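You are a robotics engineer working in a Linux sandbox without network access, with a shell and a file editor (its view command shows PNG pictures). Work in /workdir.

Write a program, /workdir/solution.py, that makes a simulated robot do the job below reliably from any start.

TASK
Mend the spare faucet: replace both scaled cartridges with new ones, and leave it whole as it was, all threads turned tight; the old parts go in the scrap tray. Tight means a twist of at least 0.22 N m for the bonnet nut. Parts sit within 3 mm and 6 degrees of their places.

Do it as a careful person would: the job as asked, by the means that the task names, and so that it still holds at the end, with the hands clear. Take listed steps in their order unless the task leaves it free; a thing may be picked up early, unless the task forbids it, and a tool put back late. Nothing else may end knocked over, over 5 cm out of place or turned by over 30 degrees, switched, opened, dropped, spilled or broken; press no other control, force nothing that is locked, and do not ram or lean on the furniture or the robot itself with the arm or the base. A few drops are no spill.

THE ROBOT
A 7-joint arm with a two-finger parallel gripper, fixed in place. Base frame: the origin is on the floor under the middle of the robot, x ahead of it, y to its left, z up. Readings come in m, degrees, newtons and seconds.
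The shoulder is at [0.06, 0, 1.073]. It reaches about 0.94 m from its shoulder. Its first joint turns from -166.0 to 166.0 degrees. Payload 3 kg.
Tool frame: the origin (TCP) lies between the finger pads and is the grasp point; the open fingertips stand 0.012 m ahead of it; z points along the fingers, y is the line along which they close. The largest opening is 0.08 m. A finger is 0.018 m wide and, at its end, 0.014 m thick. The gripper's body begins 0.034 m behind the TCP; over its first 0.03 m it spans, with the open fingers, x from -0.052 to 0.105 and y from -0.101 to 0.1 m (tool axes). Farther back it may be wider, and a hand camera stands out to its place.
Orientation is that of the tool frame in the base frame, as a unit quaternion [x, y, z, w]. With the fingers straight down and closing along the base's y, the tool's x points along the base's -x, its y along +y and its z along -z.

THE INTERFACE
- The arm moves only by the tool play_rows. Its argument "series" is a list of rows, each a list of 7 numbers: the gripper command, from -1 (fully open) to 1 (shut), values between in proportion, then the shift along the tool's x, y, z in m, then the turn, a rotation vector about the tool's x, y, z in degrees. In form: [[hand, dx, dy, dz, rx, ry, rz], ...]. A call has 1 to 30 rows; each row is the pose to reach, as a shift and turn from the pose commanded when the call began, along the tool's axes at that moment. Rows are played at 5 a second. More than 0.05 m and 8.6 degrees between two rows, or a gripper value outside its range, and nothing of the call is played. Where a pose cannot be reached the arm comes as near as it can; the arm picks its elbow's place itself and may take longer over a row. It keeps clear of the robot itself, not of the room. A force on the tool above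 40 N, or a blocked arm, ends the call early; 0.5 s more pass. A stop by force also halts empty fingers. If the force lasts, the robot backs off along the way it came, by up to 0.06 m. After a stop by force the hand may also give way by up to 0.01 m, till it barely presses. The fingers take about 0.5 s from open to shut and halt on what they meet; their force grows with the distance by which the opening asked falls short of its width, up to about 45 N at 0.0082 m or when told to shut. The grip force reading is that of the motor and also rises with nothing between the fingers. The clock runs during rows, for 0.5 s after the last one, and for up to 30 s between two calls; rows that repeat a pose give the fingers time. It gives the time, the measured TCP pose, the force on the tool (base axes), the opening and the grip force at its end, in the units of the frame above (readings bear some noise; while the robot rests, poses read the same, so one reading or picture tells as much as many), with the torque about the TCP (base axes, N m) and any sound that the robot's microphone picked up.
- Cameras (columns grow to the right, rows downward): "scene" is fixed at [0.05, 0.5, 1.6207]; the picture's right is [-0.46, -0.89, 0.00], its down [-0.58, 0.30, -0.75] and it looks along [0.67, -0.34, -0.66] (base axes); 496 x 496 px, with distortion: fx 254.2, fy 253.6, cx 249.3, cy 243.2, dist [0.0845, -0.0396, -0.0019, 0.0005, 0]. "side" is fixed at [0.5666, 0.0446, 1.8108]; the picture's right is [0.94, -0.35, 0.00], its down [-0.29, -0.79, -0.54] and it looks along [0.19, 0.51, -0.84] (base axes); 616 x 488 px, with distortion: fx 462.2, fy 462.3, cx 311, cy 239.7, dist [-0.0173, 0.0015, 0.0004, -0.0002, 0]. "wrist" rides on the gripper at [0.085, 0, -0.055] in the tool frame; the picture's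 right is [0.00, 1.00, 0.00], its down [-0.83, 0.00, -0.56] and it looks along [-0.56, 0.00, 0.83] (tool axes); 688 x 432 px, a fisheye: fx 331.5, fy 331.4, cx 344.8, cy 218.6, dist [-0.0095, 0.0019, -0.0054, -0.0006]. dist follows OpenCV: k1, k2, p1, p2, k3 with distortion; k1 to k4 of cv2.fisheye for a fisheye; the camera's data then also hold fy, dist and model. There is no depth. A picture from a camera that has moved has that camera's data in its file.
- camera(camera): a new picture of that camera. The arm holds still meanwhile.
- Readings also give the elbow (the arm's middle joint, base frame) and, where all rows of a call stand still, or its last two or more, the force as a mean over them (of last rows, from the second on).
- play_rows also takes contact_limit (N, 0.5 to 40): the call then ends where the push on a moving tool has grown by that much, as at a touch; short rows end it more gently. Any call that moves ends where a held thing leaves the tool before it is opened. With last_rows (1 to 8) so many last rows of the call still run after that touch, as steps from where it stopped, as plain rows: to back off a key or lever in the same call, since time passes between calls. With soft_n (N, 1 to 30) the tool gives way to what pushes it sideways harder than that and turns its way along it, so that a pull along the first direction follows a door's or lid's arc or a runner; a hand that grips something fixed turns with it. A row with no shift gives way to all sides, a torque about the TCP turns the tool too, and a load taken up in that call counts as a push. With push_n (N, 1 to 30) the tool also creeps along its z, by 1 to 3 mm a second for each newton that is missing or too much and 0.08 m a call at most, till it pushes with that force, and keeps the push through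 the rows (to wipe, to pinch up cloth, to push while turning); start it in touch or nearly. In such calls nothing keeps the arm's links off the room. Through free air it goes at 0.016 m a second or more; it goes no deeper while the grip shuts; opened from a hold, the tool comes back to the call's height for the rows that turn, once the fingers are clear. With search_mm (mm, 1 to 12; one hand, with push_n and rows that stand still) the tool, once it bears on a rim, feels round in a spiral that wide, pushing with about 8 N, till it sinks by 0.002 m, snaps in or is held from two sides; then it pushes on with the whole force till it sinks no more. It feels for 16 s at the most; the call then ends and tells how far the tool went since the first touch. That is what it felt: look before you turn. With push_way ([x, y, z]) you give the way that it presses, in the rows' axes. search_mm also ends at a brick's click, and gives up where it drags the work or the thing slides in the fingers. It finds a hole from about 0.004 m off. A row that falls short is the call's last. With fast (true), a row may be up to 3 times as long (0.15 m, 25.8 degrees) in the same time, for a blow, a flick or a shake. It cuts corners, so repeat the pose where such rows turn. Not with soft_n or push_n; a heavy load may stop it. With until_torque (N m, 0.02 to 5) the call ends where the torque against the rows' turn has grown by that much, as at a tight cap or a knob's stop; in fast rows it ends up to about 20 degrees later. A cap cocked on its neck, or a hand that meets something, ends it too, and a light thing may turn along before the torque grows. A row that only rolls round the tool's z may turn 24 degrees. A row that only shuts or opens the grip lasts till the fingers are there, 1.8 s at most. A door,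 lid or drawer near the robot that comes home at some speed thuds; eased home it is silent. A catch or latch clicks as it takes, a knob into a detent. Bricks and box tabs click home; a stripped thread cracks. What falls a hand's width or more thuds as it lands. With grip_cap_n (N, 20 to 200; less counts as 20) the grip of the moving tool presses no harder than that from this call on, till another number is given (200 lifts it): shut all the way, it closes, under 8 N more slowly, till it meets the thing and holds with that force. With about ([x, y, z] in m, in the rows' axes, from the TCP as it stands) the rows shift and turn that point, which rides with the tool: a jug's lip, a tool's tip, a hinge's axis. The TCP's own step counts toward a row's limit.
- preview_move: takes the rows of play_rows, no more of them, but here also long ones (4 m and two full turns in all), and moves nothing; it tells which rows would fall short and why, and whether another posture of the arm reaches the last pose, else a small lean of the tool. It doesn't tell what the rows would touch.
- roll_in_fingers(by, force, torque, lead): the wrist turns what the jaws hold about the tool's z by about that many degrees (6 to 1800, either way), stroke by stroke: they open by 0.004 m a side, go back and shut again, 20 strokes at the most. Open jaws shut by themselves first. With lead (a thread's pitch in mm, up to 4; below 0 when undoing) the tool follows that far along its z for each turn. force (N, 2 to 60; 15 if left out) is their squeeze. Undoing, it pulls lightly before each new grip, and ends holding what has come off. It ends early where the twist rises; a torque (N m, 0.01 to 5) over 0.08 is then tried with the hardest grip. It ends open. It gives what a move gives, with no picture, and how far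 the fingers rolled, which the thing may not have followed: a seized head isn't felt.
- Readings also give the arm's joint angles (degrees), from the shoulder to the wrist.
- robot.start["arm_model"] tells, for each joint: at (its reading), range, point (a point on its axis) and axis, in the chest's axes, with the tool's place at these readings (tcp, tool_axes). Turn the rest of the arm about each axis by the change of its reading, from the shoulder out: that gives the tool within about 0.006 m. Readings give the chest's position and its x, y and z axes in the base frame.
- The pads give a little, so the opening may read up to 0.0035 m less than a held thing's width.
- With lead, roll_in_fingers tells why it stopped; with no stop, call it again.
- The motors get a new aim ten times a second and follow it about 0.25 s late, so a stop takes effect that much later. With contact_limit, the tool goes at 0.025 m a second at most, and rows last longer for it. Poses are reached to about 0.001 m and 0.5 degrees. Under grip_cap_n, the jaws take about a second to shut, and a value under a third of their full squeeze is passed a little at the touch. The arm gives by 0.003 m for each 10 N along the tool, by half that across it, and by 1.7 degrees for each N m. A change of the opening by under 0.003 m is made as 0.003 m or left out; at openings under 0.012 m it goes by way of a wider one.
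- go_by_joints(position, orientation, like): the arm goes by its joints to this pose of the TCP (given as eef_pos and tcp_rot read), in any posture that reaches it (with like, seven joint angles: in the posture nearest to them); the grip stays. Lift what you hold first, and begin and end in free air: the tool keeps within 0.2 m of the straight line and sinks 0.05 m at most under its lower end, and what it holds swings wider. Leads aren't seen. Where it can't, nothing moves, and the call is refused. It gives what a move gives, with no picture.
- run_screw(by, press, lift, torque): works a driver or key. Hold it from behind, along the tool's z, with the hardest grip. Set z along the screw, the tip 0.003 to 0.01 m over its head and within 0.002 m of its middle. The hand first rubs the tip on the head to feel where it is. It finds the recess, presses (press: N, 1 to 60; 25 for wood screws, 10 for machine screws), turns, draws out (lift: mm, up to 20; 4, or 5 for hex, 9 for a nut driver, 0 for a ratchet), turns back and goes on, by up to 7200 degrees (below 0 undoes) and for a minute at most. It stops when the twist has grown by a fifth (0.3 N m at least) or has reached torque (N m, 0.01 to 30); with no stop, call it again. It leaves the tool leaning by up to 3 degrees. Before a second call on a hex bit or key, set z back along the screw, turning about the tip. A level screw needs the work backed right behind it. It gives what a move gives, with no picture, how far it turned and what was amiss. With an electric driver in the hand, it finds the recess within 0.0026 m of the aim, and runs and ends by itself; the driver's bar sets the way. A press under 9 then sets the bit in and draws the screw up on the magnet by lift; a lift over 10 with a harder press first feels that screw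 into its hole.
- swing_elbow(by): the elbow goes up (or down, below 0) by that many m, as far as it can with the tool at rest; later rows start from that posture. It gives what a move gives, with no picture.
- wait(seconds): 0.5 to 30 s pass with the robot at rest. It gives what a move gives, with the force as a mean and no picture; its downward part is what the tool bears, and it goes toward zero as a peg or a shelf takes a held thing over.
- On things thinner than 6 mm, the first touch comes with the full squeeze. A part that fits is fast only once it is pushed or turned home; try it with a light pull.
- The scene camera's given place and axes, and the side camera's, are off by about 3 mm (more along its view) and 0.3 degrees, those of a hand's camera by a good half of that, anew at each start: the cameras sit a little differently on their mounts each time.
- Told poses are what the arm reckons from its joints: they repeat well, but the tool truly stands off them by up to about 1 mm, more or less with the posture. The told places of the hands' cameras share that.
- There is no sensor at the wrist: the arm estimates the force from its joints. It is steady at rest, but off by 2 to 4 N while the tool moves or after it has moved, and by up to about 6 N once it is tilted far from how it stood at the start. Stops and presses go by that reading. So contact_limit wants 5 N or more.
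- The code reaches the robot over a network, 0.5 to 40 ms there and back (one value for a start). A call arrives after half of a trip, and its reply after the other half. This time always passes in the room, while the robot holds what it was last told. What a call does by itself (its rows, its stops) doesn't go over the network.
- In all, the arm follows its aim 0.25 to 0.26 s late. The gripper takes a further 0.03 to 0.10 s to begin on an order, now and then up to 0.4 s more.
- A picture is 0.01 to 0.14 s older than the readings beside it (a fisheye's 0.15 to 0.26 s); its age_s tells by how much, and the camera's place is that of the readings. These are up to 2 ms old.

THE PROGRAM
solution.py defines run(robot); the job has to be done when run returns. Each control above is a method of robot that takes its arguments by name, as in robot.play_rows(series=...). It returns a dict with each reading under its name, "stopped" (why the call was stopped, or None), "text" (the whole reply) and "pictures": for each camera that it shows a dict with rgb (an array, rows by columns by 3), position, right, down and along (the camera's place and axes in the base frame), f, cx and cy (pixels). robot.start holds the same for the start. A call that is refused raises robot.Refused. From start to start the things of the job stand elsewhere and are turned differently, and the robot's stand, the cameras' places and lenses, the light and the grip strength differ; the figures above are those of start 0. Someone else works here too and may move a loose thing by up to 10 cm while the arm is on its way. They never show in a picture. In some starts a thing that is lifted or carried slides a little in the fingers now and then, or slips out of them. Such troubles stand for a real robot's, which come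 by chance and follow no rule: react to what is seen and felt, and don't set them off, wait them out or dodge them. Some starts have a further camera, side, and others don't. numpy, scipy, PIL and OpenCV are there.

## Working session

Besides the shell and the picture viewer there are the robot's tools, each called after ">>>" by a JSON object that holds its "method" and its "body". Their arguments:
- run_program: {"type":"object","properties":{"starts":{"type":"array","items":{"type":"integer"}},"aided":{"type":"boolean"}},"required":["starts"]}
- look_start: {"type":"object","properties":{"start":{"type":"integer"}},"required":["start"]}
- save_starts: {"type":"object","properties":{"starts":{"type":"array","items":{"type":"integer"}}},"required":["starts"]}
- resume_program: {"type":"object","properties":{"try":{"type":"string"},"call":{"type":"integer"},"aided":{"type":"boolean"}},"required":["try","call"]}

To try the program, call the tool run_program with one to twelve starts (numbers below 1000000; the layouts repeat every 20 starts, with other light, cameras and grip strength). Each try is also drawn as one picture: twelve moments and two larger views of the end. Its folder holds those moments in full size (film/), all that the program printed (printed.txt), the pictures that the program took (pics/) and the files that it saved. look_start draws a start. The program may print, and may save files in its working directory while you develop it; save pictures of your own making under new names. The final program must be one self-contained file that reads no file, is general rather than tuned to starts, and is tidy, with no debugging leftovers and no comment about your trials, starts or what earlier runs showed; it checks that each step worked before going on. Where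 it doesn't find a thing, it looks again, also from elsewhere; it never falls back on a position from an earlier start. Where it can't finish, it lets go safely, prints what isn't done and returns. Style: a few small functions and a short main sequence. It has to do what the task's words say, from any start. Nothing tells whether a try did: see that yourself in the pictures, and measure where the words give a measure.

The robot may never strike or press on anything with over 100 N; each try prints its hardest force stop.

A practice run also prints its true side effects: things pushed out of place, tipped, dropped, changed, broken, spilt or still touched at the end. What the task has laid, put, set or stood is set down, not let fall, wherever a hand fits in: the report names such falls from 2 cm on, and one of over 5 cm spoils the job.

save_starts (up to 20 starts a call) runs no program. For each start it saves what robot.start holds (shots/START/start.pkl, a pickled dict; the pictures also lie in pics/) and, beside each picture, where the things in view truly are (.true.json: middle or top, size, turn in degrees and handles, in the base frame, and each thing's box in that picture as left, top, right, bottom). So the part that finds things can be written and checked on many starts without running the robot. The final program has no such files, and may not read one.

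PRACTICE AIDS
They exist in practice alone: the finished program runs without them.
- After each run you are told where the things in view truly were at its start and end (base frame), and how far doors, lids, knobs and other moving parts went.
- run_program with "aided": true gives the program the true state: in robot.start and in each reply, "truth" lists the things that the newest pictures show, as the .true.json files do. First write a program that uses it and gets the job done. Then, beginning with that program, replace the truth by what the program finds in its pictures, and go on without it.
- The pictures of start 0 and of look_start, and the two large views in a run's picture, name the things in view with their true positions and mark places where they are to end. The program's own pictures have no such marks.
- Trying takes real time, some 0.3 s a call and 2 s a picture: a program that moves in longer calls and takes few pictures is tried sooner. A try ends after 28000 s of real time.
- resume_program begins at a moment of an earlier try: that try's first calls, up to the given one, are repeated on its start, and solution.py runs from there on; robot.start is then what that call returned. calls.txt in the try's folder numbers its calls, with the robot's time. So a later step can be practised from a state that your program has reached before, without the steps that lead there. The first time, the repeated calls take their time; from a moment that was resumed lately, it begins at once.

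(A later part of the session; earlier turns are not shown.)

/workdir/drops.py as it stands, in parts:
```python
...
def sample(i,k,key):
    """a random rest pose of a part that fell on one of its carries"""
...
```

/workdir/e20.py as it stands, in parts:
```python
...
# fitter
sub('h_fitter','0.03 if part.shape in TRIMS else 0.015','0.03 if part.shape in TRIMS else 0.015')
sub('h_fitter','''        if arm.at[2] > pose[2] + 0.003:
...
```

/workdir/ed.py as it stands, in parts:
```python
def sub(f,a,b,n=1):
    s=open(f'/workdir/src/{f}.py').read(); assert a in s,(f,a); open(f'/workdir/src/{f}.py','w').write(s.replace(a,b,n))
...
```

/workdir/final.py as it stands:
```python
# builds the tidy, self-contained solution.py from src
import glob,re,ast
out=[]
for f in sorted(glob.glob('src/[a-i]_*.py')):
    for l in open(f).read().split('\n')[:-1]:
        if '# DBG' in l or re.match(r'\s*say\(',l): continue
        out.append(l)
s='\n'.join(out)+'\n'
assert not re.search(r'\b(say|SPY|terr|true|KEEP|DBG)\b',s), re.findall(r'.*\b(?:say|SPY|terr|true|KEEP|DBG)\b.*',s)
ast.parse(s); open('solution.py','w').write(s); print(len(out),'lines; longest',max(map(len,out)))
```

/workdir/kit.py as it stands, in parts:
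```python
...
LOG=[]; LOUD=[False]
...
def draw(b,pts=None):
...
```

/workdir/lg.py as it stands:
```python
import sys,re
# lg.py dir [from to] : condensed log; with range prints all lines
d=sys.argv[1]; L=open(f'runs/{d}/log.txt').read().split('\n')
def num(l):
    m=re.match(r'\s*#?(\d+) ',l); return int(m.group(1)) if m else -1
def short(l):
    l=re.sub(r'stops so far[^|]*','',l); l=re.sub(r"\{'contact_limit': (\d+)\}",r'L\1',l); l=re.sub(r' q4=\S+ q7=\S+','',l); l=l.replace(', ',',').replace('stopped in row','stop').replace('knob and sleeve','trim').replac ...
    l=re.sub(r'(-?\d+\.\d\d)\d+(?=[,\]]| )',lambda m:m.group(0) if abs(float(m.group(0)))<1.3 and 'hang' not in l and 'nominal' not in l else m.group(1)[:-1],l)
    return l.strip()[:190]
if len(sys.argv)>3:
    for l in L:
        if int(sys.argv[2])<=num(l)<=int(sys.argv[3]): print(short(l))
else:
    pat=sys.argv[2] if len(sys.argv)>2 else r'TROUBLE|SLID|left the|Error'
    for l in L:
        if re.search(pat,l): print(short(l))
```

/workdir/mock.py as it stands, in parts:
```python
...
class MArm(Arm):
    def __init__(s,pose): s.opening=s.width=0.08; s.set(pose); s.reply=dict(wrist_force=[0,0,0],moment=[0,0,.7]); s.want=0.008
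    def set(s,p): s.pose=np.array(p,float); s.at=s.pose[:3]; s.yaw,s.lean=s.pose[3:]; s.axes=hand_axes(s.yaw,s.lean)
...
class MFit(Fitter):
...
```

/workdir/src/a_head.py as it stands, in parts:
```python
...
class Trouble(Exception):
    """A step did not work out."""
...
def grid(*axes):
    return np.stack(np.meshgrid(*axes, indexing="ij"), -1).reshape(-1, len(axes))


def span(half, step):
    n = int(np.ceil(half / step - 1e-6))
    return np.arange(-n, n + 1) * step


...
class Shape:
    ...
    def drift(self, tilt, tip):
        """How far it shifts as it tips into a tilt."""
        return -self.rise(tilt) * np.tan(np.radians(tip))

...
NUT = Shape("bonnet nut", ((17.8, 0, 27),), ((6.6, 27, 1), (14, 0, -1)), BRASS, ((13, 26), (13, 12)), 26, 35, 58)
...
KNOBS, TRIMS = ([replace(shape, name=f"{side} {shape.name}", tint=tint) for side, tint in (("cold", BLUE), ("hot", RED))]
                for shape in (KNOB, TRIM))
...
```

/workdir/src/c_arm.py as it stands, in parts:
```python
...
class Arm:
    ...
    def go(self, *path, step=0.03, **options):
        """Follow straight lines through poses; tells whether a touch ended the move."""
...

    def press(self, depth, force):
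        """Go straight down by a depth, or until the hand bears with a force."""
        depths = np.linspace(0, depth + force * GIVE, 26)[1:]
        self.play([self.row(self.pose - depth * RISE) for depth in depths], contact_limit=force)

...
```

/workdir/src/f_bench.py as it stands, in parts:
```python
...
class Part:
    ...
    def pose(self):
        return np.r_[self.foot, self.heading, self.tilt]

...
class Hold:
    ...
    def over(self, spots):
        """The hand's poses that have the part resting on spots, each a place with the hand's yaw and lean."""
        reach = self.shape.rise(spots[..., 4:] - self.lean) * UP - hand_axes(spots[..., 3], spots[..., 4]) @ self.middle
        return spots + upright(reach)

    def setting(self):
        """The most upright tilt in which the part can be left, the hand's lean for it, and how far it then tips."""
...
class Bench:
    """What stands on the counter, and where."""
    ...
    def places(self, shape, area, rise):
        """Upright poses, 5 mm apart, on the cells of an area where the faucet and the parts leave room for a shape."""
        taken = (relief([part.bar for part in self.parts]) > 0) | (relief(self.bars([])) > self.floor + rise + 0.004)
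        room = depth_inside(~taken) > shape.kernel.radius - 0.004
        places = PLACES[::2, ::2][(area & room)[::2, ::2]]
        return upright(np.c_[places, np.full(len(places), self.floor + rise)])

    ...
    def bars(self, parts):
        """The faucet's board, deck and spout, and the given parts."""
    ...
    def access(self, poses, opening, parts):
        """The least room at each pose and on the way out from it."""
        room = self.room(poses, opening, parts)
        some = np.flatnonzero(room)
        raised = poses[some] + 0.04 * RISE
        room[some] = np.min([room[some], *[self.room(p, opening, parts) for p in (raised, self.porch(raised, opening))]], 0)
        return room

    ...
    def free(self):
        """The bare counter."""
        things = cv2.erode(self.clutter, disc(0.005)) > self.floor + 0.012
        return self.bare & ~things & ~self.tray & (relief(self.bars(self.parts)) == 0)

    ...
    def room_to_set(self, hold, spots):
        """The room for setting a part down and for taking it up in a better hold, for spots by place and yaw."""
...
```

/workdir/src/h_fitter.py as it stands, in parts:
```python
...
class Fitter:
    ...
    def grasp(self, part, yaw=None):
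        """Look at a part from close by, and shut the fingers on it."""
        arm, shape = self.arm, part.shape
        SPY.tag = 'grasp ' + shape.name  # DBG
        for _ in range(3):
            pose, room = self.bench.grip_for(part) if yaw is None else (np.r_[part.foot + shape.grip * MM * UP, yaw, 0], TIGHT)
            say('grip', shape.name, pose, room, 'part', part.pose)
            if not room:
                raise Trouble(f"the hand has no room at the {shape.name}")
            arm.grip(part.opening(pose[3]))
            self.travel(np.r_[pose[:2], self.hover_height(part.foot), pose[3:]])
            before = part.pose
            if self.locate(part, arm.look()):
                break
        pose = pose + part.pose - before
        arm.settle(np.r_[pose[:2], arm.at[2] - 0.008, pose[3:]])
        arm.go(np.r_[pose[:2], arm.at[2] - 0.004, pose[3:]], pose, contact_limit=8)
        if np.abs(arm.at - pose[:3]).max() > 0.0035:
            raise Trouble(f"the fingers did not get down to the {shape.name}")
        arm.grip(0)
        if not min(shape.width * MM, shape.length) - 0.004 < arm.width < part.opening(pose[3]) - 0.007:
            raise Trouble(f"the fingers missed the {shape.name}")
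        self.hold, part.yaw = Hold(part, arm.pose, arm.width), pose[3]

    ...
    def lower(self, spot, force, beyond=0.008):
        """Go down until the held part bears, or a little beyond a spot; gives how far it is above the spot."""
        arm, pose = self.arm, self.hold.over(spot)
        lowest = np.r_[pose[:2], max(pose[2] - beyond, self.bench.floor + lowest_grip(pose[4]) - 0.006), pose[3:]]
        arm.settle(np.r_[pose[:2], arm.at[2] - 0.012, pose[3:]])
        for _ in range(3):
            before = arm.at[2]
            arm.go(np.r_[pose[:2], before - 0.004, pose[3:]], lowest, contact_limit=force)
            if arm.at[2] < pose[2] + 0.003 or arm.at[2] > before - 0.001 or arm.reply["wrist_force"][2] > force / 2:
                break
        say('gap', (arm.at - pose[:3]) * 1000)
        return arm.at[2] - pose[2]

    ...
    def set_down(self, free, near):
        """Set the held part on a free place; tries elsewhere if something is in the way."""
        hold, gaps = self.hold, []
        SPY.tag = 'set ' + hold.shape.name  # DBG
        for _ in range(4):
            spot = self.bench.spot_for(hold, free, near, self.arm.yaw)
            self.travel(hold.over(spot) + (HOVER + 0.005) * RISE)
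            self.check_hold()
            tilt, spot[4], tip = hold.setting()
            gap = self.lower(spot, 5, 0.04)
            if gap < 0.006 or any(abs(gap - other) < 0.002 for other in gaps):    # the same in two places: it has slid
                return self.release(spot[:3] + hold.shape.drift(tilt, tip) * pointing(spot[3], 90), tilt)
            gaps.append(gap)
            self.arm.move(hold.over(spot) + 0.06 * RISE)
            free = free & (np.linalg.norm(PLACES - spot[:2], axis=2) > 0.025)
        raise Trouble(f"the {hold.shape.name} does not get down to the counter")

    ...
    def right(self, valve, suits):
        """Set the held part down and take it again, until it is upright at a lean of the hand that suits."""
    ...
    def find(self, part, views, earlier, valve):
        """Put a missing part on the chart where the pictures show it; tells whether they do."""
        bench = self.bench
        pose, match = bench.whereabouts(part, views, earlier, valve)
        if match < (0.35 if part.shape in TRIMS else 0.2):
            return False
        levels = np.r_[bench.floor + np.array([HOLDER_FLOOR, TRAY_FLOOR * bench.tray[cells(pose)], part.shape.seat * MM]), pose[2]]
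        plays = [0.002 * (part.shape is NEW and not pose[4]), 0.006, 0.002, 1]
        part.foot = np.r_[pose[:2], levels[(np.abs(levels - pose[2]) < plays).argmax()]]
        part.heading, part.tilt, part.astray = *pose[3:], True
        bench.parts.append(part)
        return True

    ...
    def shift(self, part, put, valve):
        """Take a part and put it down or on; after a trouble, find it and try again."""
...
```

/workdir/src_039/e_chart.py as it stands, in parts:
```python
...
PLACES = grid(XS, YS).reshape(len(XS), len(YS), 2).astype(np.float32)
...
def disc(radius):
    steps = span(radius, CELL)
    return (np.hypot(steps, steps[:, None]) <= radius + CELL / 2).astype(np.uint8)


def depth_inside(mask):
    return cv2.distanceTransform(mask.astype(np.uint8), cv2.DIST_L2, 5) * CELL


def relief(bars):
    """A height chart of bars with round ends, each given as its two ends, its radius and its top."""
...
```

View /workdir/v/a.png

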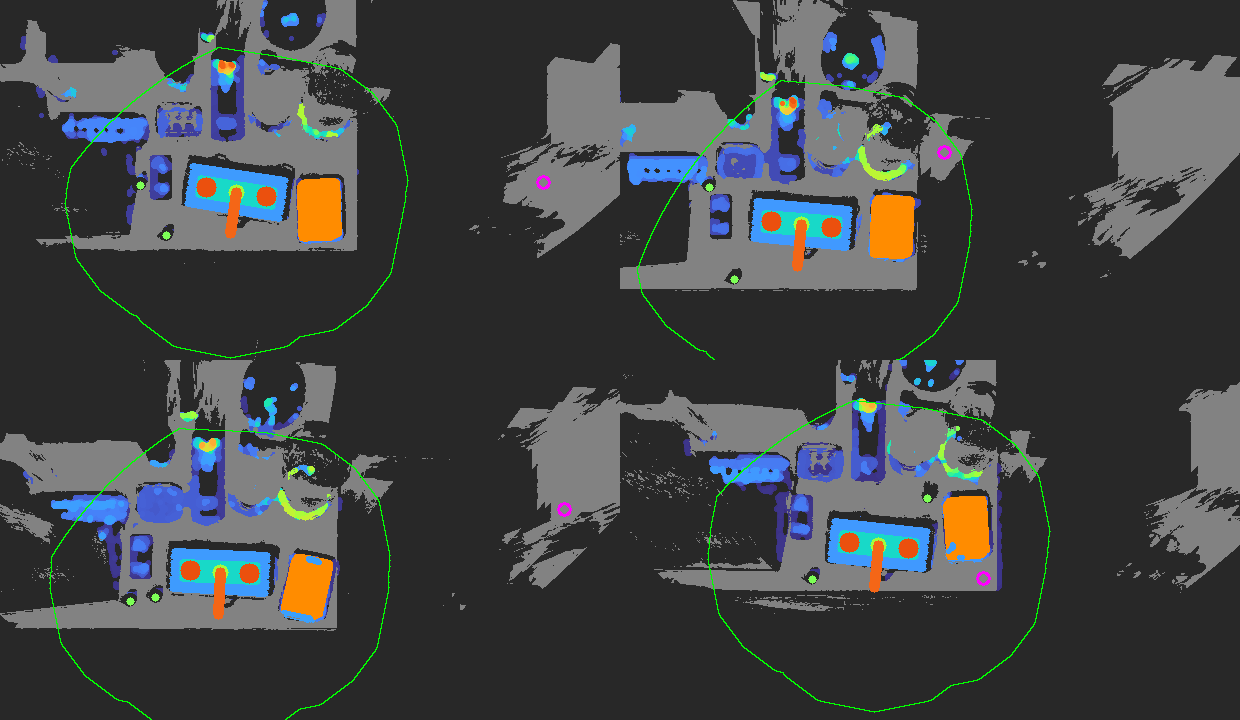

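View /workdir/runs/040_start2/film.png

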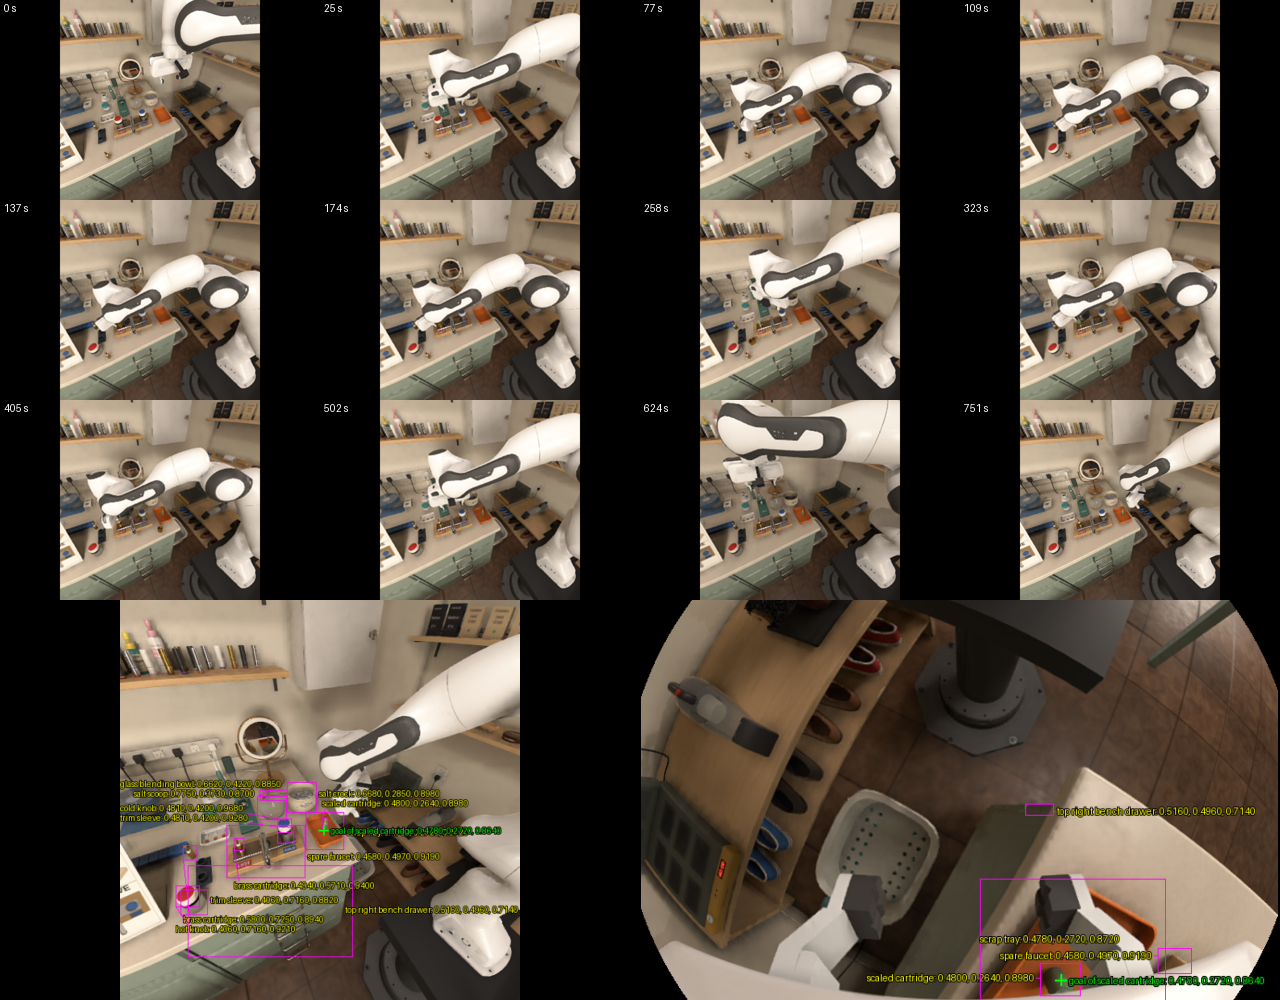

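```bash
cd /workdir; python3 lg.py 040_start6 'TROUBLE|found|grip bonnet|spot bonnet|GAVE|gap' | sed -n '12,40p' | cut -c1-150; echo; for k in "found sleeve" "found hot knob \[" "found scaled" "found new" "found hot knob and"; do echo "$k: $(grep -h "$k" runs/0*/log.txt | sed 's/^[^[]*\[[0-9]*\] found [a-z ]*\[//; s/\].*//' | awk -F', ' '{printf "%.2f ", $6}')"; done | cut -c1-700
```

```text
#200 [410] TROUBLE offer bonnet nut the part slipped out of the fingers
#227 [447] found bonnet nut [0.44,0.4195,0.8639,0.0,180.0,0.6187] [0.4405,0.4185,0.8564,0.0,0.0,0.4965] [0.443,0.4172,0.8571,41.25,90.0,0.3097] [0.442
#227 [447] grip bonnet nut [0.44,0.4195,0.885,45.1,0.0] 0 part [0.44,0.4195,0.859,0.0,180.0]
#227 [447] TROUBLE grasp bonnet nut the hand has no room at the bonnet nut
#254 [515] found bonnet nut [0.4389,0.4194,0.859,0.0,180.0,0.5998] [0.4402,0.4197,0.8575,0.0,180.0,0.5415] [0.4405,0.419,0.8545,0.0,0.0,0.4804] [0.438
#254 [515] grip bonnet nut [0.4389,0.4194,0.885,190.1,15.0] 1 part [0.4389,0.4194,0.859,0.0,180.0]
#264 [561] spot bonnet nut [0.6675,0.5125,0.859,174.9,14.7] room 3 t180
#271 [582] gap [0.1687,0.9851,-0.3]
#273 [584] grip bonnet nut [0.6675,0.5125,0.885,130.0,-25.0] 3 part [0.6675,0.5125,0.859,175.0,180.0]
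#276 [588] grip bonnet nut [0.6688,0.5192,0.885,180.0,0.0] 5 part [0.6688,0.5192,0.859,175.0,180.0]
#286 [600] spot bonnet nut [0.45,0.5875,0.859,210.0,0.0] room 3 t180
#292 [619] gap [0.0268,0.2,-0.1]
#294 [621] grip bonnet nut [0.45,0.5875,0.885,189.9,55.0] 4 part [0.45,0.5875,0.859,209.9,180.0]
#303 [634] spot bonnet nut [0.8175,0.0625,0.859,84.9,-31.0] room 4 t90
#310 [670] gap [0.2605,-0.1718,-6.3]
#312 [673] grip bonnet nut [0.8174,0.0613,0.8781,85.1,35.0] 4 part [0.8174,0.0613,0.859,85.1,90.0]
#315 [680] grip bonnet nut [0.8146,0.048,0.8781,87.8,35.0] 5 part [0.8146,0.048,0.859,87.8,90.0]
#318 [686] grip bonnet nut [0.8126,0.0359,0.8781,88.3,35.0] 5 part [0.8126,0.0359,0.859,88.3,90.0]
#325 [697] TROUBLE grasp bonnet nut the fingers missed the bonnet nut
#352 [735] found bonnet nut [0.5525,0.5501,0.9114,0.0,0.0,0.1532] [0.5373,0.527,0.9196,277.5,90.0,0.1503] [0.5388,0.5282,0.9166,9.75,90.0,0.144] [0.53
#377 [778] found bonnet nut [0.5335,0.1235,0.8624,10.5,90.0,0.2757] [0.533,0.1252,0.8721,194.25,90.0,0.2645] [0.5328,0.1262,0.8755,10.5,90.0,0.258] [0
#377 [778] grip bonnet nut [0.5328,0.1196,0.8776,170.5,-25.0] 4 part [0.5335,0.1235,0.859,10.5,90.0]
#380 [812] grip bonnet nut [0.5432,0.1171,0.8781,2.25,45.0] 4 part [0.5382,0.1169,0.859,2.25,90.0]
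#384 [825] grip bonnet nut [0.5496,0.1055,0.8781,1.0,45.0] 5 part [0.5446,0.1054,0.859,1.0,90.0]
#391 [837] TROUBLE grasp bonnet nut the fingers missed the bonnet nut
#391 [837] GAVE UP bonnet nut screw_on

found sleeve: 0.35 0.35 0.36 0.37 0.33 0.34 
found hot knob \[: 
found scaled: 0.51 0.34 0.36 0.37 0.25 0.19 0.24 0.24 0.45 0.42 0.42 0.41 0.18 0.19 0.17 0.18 0.19 0.22 0.43 0.51 
found new: 0.19 0.23 0.23 0.21 0.36 0.29 
found hot knob and: 0.57 0.00 0.00 0.00 0.54 0.59 0.59 0.60 0.62 
```

```bash
cd /workdir; for d in runs/039_*; do grep -B1 "gap" $d/log.txt | grep " set " | awk '{print ($0 ~ /TOUCH/) ? "touch" : "none"}'; done | sort | uniq -c; for d in runs/039_* runs/038_*; do grep -A1 " set .*contact_limit': 5" $d/log.txt | grep gap; done | sed 's/.*, //; s/\]//' | sort -n | awk '{a[NR]=$1} END{print NR, a[1],a[2],a[3],a[int(NR/2)],a[NR-2],a[NR-1],a[NR]}'; python3 lg.py 040_start2 200 207; python3 lg.py 040_start4 128 146 | grep -v nominal
```

```text
     76 touch
155 -2.2625 -1.8375 -1.8125 0.0 1.2 2.906 3.4
#200 [428] nominal [-10.6,-0.0,7.5] 234.7 ERR [-0.7,0.5,-0.4] t180
#200 [428] spot bonnet nut [0.6675,0.1375,0.86,138.7,-31.0] room 4 t90
201 [445.6] set bonnet nut n=22  p=[0.546,0.2192,0.9885] yaw=139.0 lean=5.4 F=[-0.5,-0.5,-1.1] Mz=-0.03 w=0.0351 gf=29.6
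202 [450.5] set bonnet nut n=22  p=[0.6769,0.1288,0.9133] yaw=138.7 lean=-30.7 F=[0.9,-0.1,-0.4] Mz=0.0 w=0.0351 gf=30.5
#203 [450] nominal [-10.6,-0.0,7.5] 234.7 ERR [0.2,0.4,1.3] t94
204 [451.7] set bonnet nut n=2 L12 p=[0.6767,0.1287,0.9011] yaw=138.7 lean=-31.2 F=[-0.3,0.3,-0.2] Mz=-0.03 w=0.0351 gf=29.5
205 [452.6] set bonnet nut n=2 L12 p=[0.6774,0.1288,0.9012] yaw=138.7 lean=-31.2 F=[-0.9,0.9,-0.6] Mz=0.0 w=0.0351 gf=30.6
206 [454.9] set bonnet nut n=5 L5 p=[0.6777,0.1288,0.8732] yaw=138.6 lean=-30.7 F=[0.0,-0.4,-0.8] Mz=-0.01 w=0.0351 gf=29.5
#206 [455] gap [0.444,-0.1556,-6.5]
207 [455.9] set bonnet nut n=1  p=[0.6778,0.1286,0.8735] yaw=139.1 lean=-30.7 F=[0.0,-0.6,-0.4] Mz=-0.05 w=0.048 gf=0.1 heard: thud
#128 [271] spot bonnet nut [0.585,0.4375,0.8601,-13.9,45.0] room 3 t0
#128 [271] hazard 0.0402
129 [290.7] set bonnet nut n=22  p=[0.5905,0.4368,0.9615] yaw=111.3 lean=3.6 F=[0.9,0.6,1.4] Mz=-0.1 w=0.0345 gf=40.7
130 [295.6] set bonnet nut n=22  p=[0.5912,0.4354,0.9321] yaw=-14.2 lean=45.2 F=[0.8,0.8,0.8] Mz=0.13 w=0.0345 gf=41.4
131 [297.1] set bonnet nut n=5  p=[0.59,0.4358,0.9175] yaw=-14.2 lean=44.8 F=[1.1,0.2,-0.4] Mz=0.09 w=0.0345 gf=40.9
133 [298.4] set bonnet nut n=2 L12 p=[0.5907,0.4368,0.9054] yaw=-13.5 lean=45.2 F=[-0.2,0.8,1.2] Mz=0.06 w=0.0345 gf=40.8
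134 [299.3] set bonnet nut n=2 L12 p=[0.59,0.4356,0.9053] yaw=-13.9 lean=45.0 F=[0.5,0.8,1.3] Mz=0.1 w=0.0345 gf=40.3
135 [300.8] set bonnet nut n=5 L5 p=[0.5911,0.4365,0.9035] yaw=-13.9 lean=44.8 F=[0.0,2.0,0.1] Mz=0.05 w=0.0345 gf=41.1 stop 4: TOUCH
136 [301.7] set bonnet nut n=5 L5 p=[0.5919,0.4362,0.903] yaw=-14.1 lean=44.6 F=[1.0,0.6,0.6] Mz=0.06 w=0.0345 gf=41.1 stop 2: TOUCH
#136 [302] gap [1.2978,0.0872,18.5]
137 [302.8] set bonnet nut n=3  p=[0.5909,0.4361,0.9446] yaw=-14.2 lean=45.3 F=[0.5,1.2,0.0] Mz=0.15 w=0.0345 gf=40.7
#137 [303] spot bonnet nut [0.405,0.3025,0.8601,165.8,45.0] room 3 t0
138 [321.0] set bonnet nut n=22  p=[0.4818,0.3601,1.0216] yaw=86.8 lean=45.3 F=[2.2,1.4,-2.1] Mz=-0.24 w=0.0345 gf=41.3
139 [325.9] set bonnet nut n=22  p=[0.3992,0.3043,0.917] yaw=166.1 lean=45.1 F=[1.5,2.3,1.6] Mz=-0.35 w=0.0345 gf=40.6
140 [326.8] set bonnet nut n=2  p=[0.3999,0.3037,0.9181] yaw=165.6 lean=45.2 F=[0.8,0.8,1.7] Mz=-0.24 w=0.0345 gf=40.9
142 [328.1] set bonnet nut n=2 L12 p=[0.3992,0.3041,0.906] yaw=165.8 lean=45.1 F=[0.0,1.8,2.5] Mz=-0.19 w=0.0345 gf=41.0
143 [330.4] set bonnet nut n=5 L5 p=[0.3998,0.3044,0.881] yaw=166.0 lean=44.7 F=[0.2,1.8,2.4] Mz=-0.31 w=0.0345 gf=41.2 stop 4: TOUCH
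#143 [330] gap [0.3959,0.4877,-3.4]
144 [331.3] set bonnet nut n=1  p=[0.3993,0.3034,0.881] yaw=166.0 lean=44.7 F=[0.4,2.6,1.7] Mz=-0.4 w=0.0555 gf=0.1
145 [332.6] set bonnet nut n=4  p=[0.3994,0.3041,0.9153] yaw=166.0 lean=44.7 F=[1.2,2.6,1.2] Mz=-0.41 w=0.0555 gf=0.0
#145 [333] SHIFTED bonnet nut park
#145 [333] grip scaled [0.4721,0.531,0.9631,37.1,0.0] 2 part [0.4721,0.531,0.9061,0.0,0.0]
146 [333.7] grasp scaled n=1  p=[0.3994,0.3042,0.9154] yaw=166.0 lean=44.7 F=[1.3,2.6,1.3] Mz=-0.42 w=0.0206 gf=0.0
```

```bash
cd /workdir; cat ed.py | head -20; cat > e21.py <<'E'
from ed import *
sub('f_bench','''        """The bare counter."""
        things = cv2.erode(self.clutter, disc(0.005)) > self.floor + 0.012
        return self.bare & ~things & ~self.tray & (relief(self.bars(self.parts)) == 0)''',
'''        """The bare counter around the faucet; farther off, a wall or the floor can look the same."""
        things = cv2.erode(self.clutter, disc(0.005)) > self.floor + 0.012
        near = depth_inside(relief(self.bars([])) == 0) < 0.19
        return self.bare & near & ~things & ~self.tray & (relief(self.bars(self.parts)) == 0)''')
sub('h_fitter','''            if gap < 0.006 or any(abs(gap - other) < 0.002 for other in gaps):    # the same in two places: it has slid
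''','''            slid = any(abs(gap - other) < 0.002 for other in gaps)      # it bears as early in another place
            if self.arm.reply["stopped"] and (gap < 0.006 or slid):
''')
sub('h_fitter','''tries elsewhere if something is in the way."""''','''tries elsewhere unless it bears at the counter's height."""''')
sub('h_fitter','''        arm.go(np.r_[pose[:2], arm.at[2] - 0.004, pose[3:]], pose, contact_limit=8)
        if np.abs(arm.at - pose[:3]).max() > 0.0035:
            raise Trouble(f"the fingers did not get down to the {shape.name}")
''','''        if not any(arm.sink_to(pose, 8) < 0.0035 for _ in range(2)):
            raise Trouble(f"the fingers did not get down to the {shape.name}")
''')
sub('c_arm','''    def press(self, depth, force):''','''    def sink_to(self, pose, force):
        """Go down to a pose right below, or until the hand bears with a force; gives how far it is off."""
        self.go(np.r_[pose[:2], max(self.at[2] - 0.004, pose[2]), pose[3:]], pose, contact_limit=force)
        return np.abs(self.at - pose[:3]).max()

    def press(self, depth, force):''')
sub('h_fitter','''            arm.go(np.r_[pose[:2], before - 0.004, pose[3:]], lowest, contact_limit=force)
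''','''            arm.sink_to(lowest, force)
''')
sub('h_fitter','''match < (0.35 if part.shape in TRIMS else 0.2)''','''match < (0.35 if part.shape in (NUT, *TRIMS) else 0.2)''')
E
PYTHONPATH=. python3 e21.py; (time python3 t49.py nut 2) 2>&1 | sed 's/ hazard [0-9.]*//g' | cut -c1-200
```

```text
def sub(f,a,b,n=1):
    s=open(f'/workdir/src/{f}.py').read(); assert a in s,(f,a); open(f'/workdir/src/{f}.py','w').write(s.replace(a,b,n))
def between(f,a,b,new):
    s=open(f'/workdir/src/{f}.py').read(); i=s.index(a); j=s.index(b,i) if b else len(s); open(f'/workdir/src/{f}.py','w').write(s[:i]+new+s[j:])
multiprocessing.pool.RemoteTraceback: 
"""
Traceback (most recent call last):
  File "/workdir/t49.py", line 11, in job
    f.shift(p,f.scrap if p.shape is OLD else lambda v:f.right(v,lambda lean:abs(lean)<2),valve); res='ok'
    ~~~~~~~^^^^^^^^^^^^^^^^^^^^^^^^^^^^^^^^^^^^^^^^^^^^^^^^^^^^^^^^^^^^^^^^^^^^^^^^^^^^^^^^^^^^
  File "<string>", line 1522, in shift
  File "/workdir/t49.py", line 11, in <lambda>
    f.shift(p,f.scrap if p.shape is OLD else lambda v:f.right(v,lambda lean:abs(lean)<2),valve); res='ok'
                                                      ~~~~~~~^^^^^^^^^^^^^^^^^^^^^^^^^^^
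  File "<string>", line 1361, in right
  File "<string>", line 1353, in park
  File "<string>", line 1345, in set_down
KeyError: 'stopped'
"""

The above exception was the direct cause of the following exception:

Traceback (most recent call last):
  File "/workdir/t49.py", line 19, in <module>
    for r in P.imap(job,jobs): R.append(r); print(*r,flush=True)
             ~~~~~~^^^^^^^^^^
KeyError: 'stopped'

real	0m13.733s
user	0m23.112s
sys	0m1.602s
```

```bash
cd /workdir; sed -i "s/s.reply=dict(wrist_force/s.reply=dict(stopped='touch',wrist_force/" mock.py; (time python3 t49.py nut 2) 2>&1 | sed 's/ hazard [0-9.]*//g' | cut -c1-200
```

```text
(0, 0) 90 [110. -84.] ok gb5r2 sb5r4 gb-25r4 sb45r4 gb0r4 23
(0, 1) 0 [-119. -114.] ok gb10r2 sb10r3 gb0r4 9
(1, 0) 90 [-119.  133.] ok gb35r2 sb-31r2 gb0r4 14
(1, 1) 0 [-12. 103.] ok gb0r5 2
(2, 0) 90 [  99. -101.] ok gb5r2 sb5r3 gb45r5 sb-31r3 gb0r5 24
(2, 1) 180 [ 72. -88.] ok gh0r5 sh0r4 gb55r2 sb-31r3 gb45r5 sb-31r4 gb0r4 33
(3, 0) 0 [141. -72.] ok gb0r4 1
(3, 1) 90 [134.  87.]  set nut there is no free place for the nut gb-15r3 12
(4, 0) 90 [-163.  151.] ok gb35r3 sb-31r3 gb0r5 13
(4, 1) 90 [-20. 137.] ok gb-15r4 sb45r4 gb0r4 14
(5, 0) 90 [-41. 137.] ok gb-5r3 sb-5r3 gb45r5 sb-31r4 gb0r4 22
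(5, 1) 90 [49. 90.] ok gb5r5 sb5r2 gb25r4 sb-31r4 gb0r5 18
(6, 0) 0 [-95. -73.]  grasp nut the hand has no room at the nut gb0r0 4
(6, 1) 90 [-112.  -87.] ok gb-5r3 sb-5r3 gb45r4 sb-31r3 gb0r3 19
(7, 0) 0 [38. 88.] ok gb5r2 sb5r4 gb0r3 13
(7, 1) 90 [  9. 117.] ok gb15r4 sb15r2 gb-25r2 sb45r3 gb0r5 25
(8, 0) 180 [  55. -121.] ok gb55r2 sb-31r3 gb45r5 sb-31r4 gb0r5 22
(8, 1) 0 [ 82. -89.] ok gb50r3 sb45r4 gb0r4 10
(9, 0) 90 [186. -27.] ok gn0r4 sn0r5 gb5r2 sb5r4 gb45r4 sb-31r3 gb0r5 39
(9, 1) 90 [149. -40.] ok gb-5r3 sb-5r3 gb-15r4 sb45r3 gb0r3 20
(10, 0) 90 [-22. 116.] ok gb5r3 sb5r4 gb25r4 sb-31r5 gb0r5 25
(10, 1) 0 [-59. 109.] ok gb10r2 sb10r5 gb0r5 13
(11, 0) 90 [150. -39.] ok gb-5r3 sb-5r4 gb-25r4 sb45r4 gb0r4 19
(11, 1) 0 [95. 90.] ok gb15r2 sb15r4 gb0r3 9
(12, 0) 90 [116. 102.] ok gb-5r3 sb-5r2 gb35r3 sb-31r3 gb0r4 23
(12, 1) 0 [130.  72.] ok gb0r2 2
(13, 0) 90 [210. -39.] ok gb35r4 sb35r3 gb-15r4 sb45r5 gb0r5 12
(13, 1) 90 [145. -92.] ok gb5r4 sb5r3 gb-15r4 sb45r5 gb0r5 14
(14, 0) 90 [88. 95.] ok gb15r3 sb15r4 gb-25r4 sb45r3 gb0r3 21
(14, 1) 90 [100.  88.] ok gb-15r1 sb45r3 gb0r3 9
(15, 0) 90 [ 40. -95.]  grasp nut the hand has no room at the nut gb-5r0 7
(15, 1) 180 [ 52. -90.]  grasp nut the hand has no room at the nut gb0r0 3
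(16, 0) 0 [ 126. -100.] ok gb0r2 2
(16, 1) 180 [173. -43.]  set nut there is no free place for the nut gb-10r4 sb-10r4 gb-25r4 13
(17, 0) 90 [-28.  96.] ok gb-5r3 sb-5r3 gb45r5 sb-31r4 gb0r4 23
(17, 1) 90 [135. 108.] ok gb25r4 sb25r4 gb-25r4 sb45r5 gb0r4 19
(18, 0) 180 [161. -32.]  set nut there is no free place for the nut gn0r5 sn0r5 gb40r4 22
(18, 1) 90 [-70.  80.] ok gb-15r3 sb45r4 gb0r3 11
(19, 0) 180 [141. -55.]  set nut there is no free place for the nut gb0r3 sb0r4 gb-25r4 17
(19, 1) 180 [148.  25.]  set nut there is no free place for the nut gb0r2 sb0r4 gb55r4 18
Trouble with the bonnet nut: the hand has no room at the bonnet nut.
Trouble with the bonnet nut: there is no free place for the bonnet nut.
Trouble with the bonnet nut: there is no free place for the bonnet nut.
TOTAL 0 10 0.9
TOTAL 90 23 0.9130434782608695
TOTAL 180 7 0.2857142857142857

real	5m14.409s
user	9m48.060s
sys	0m17.164s
```

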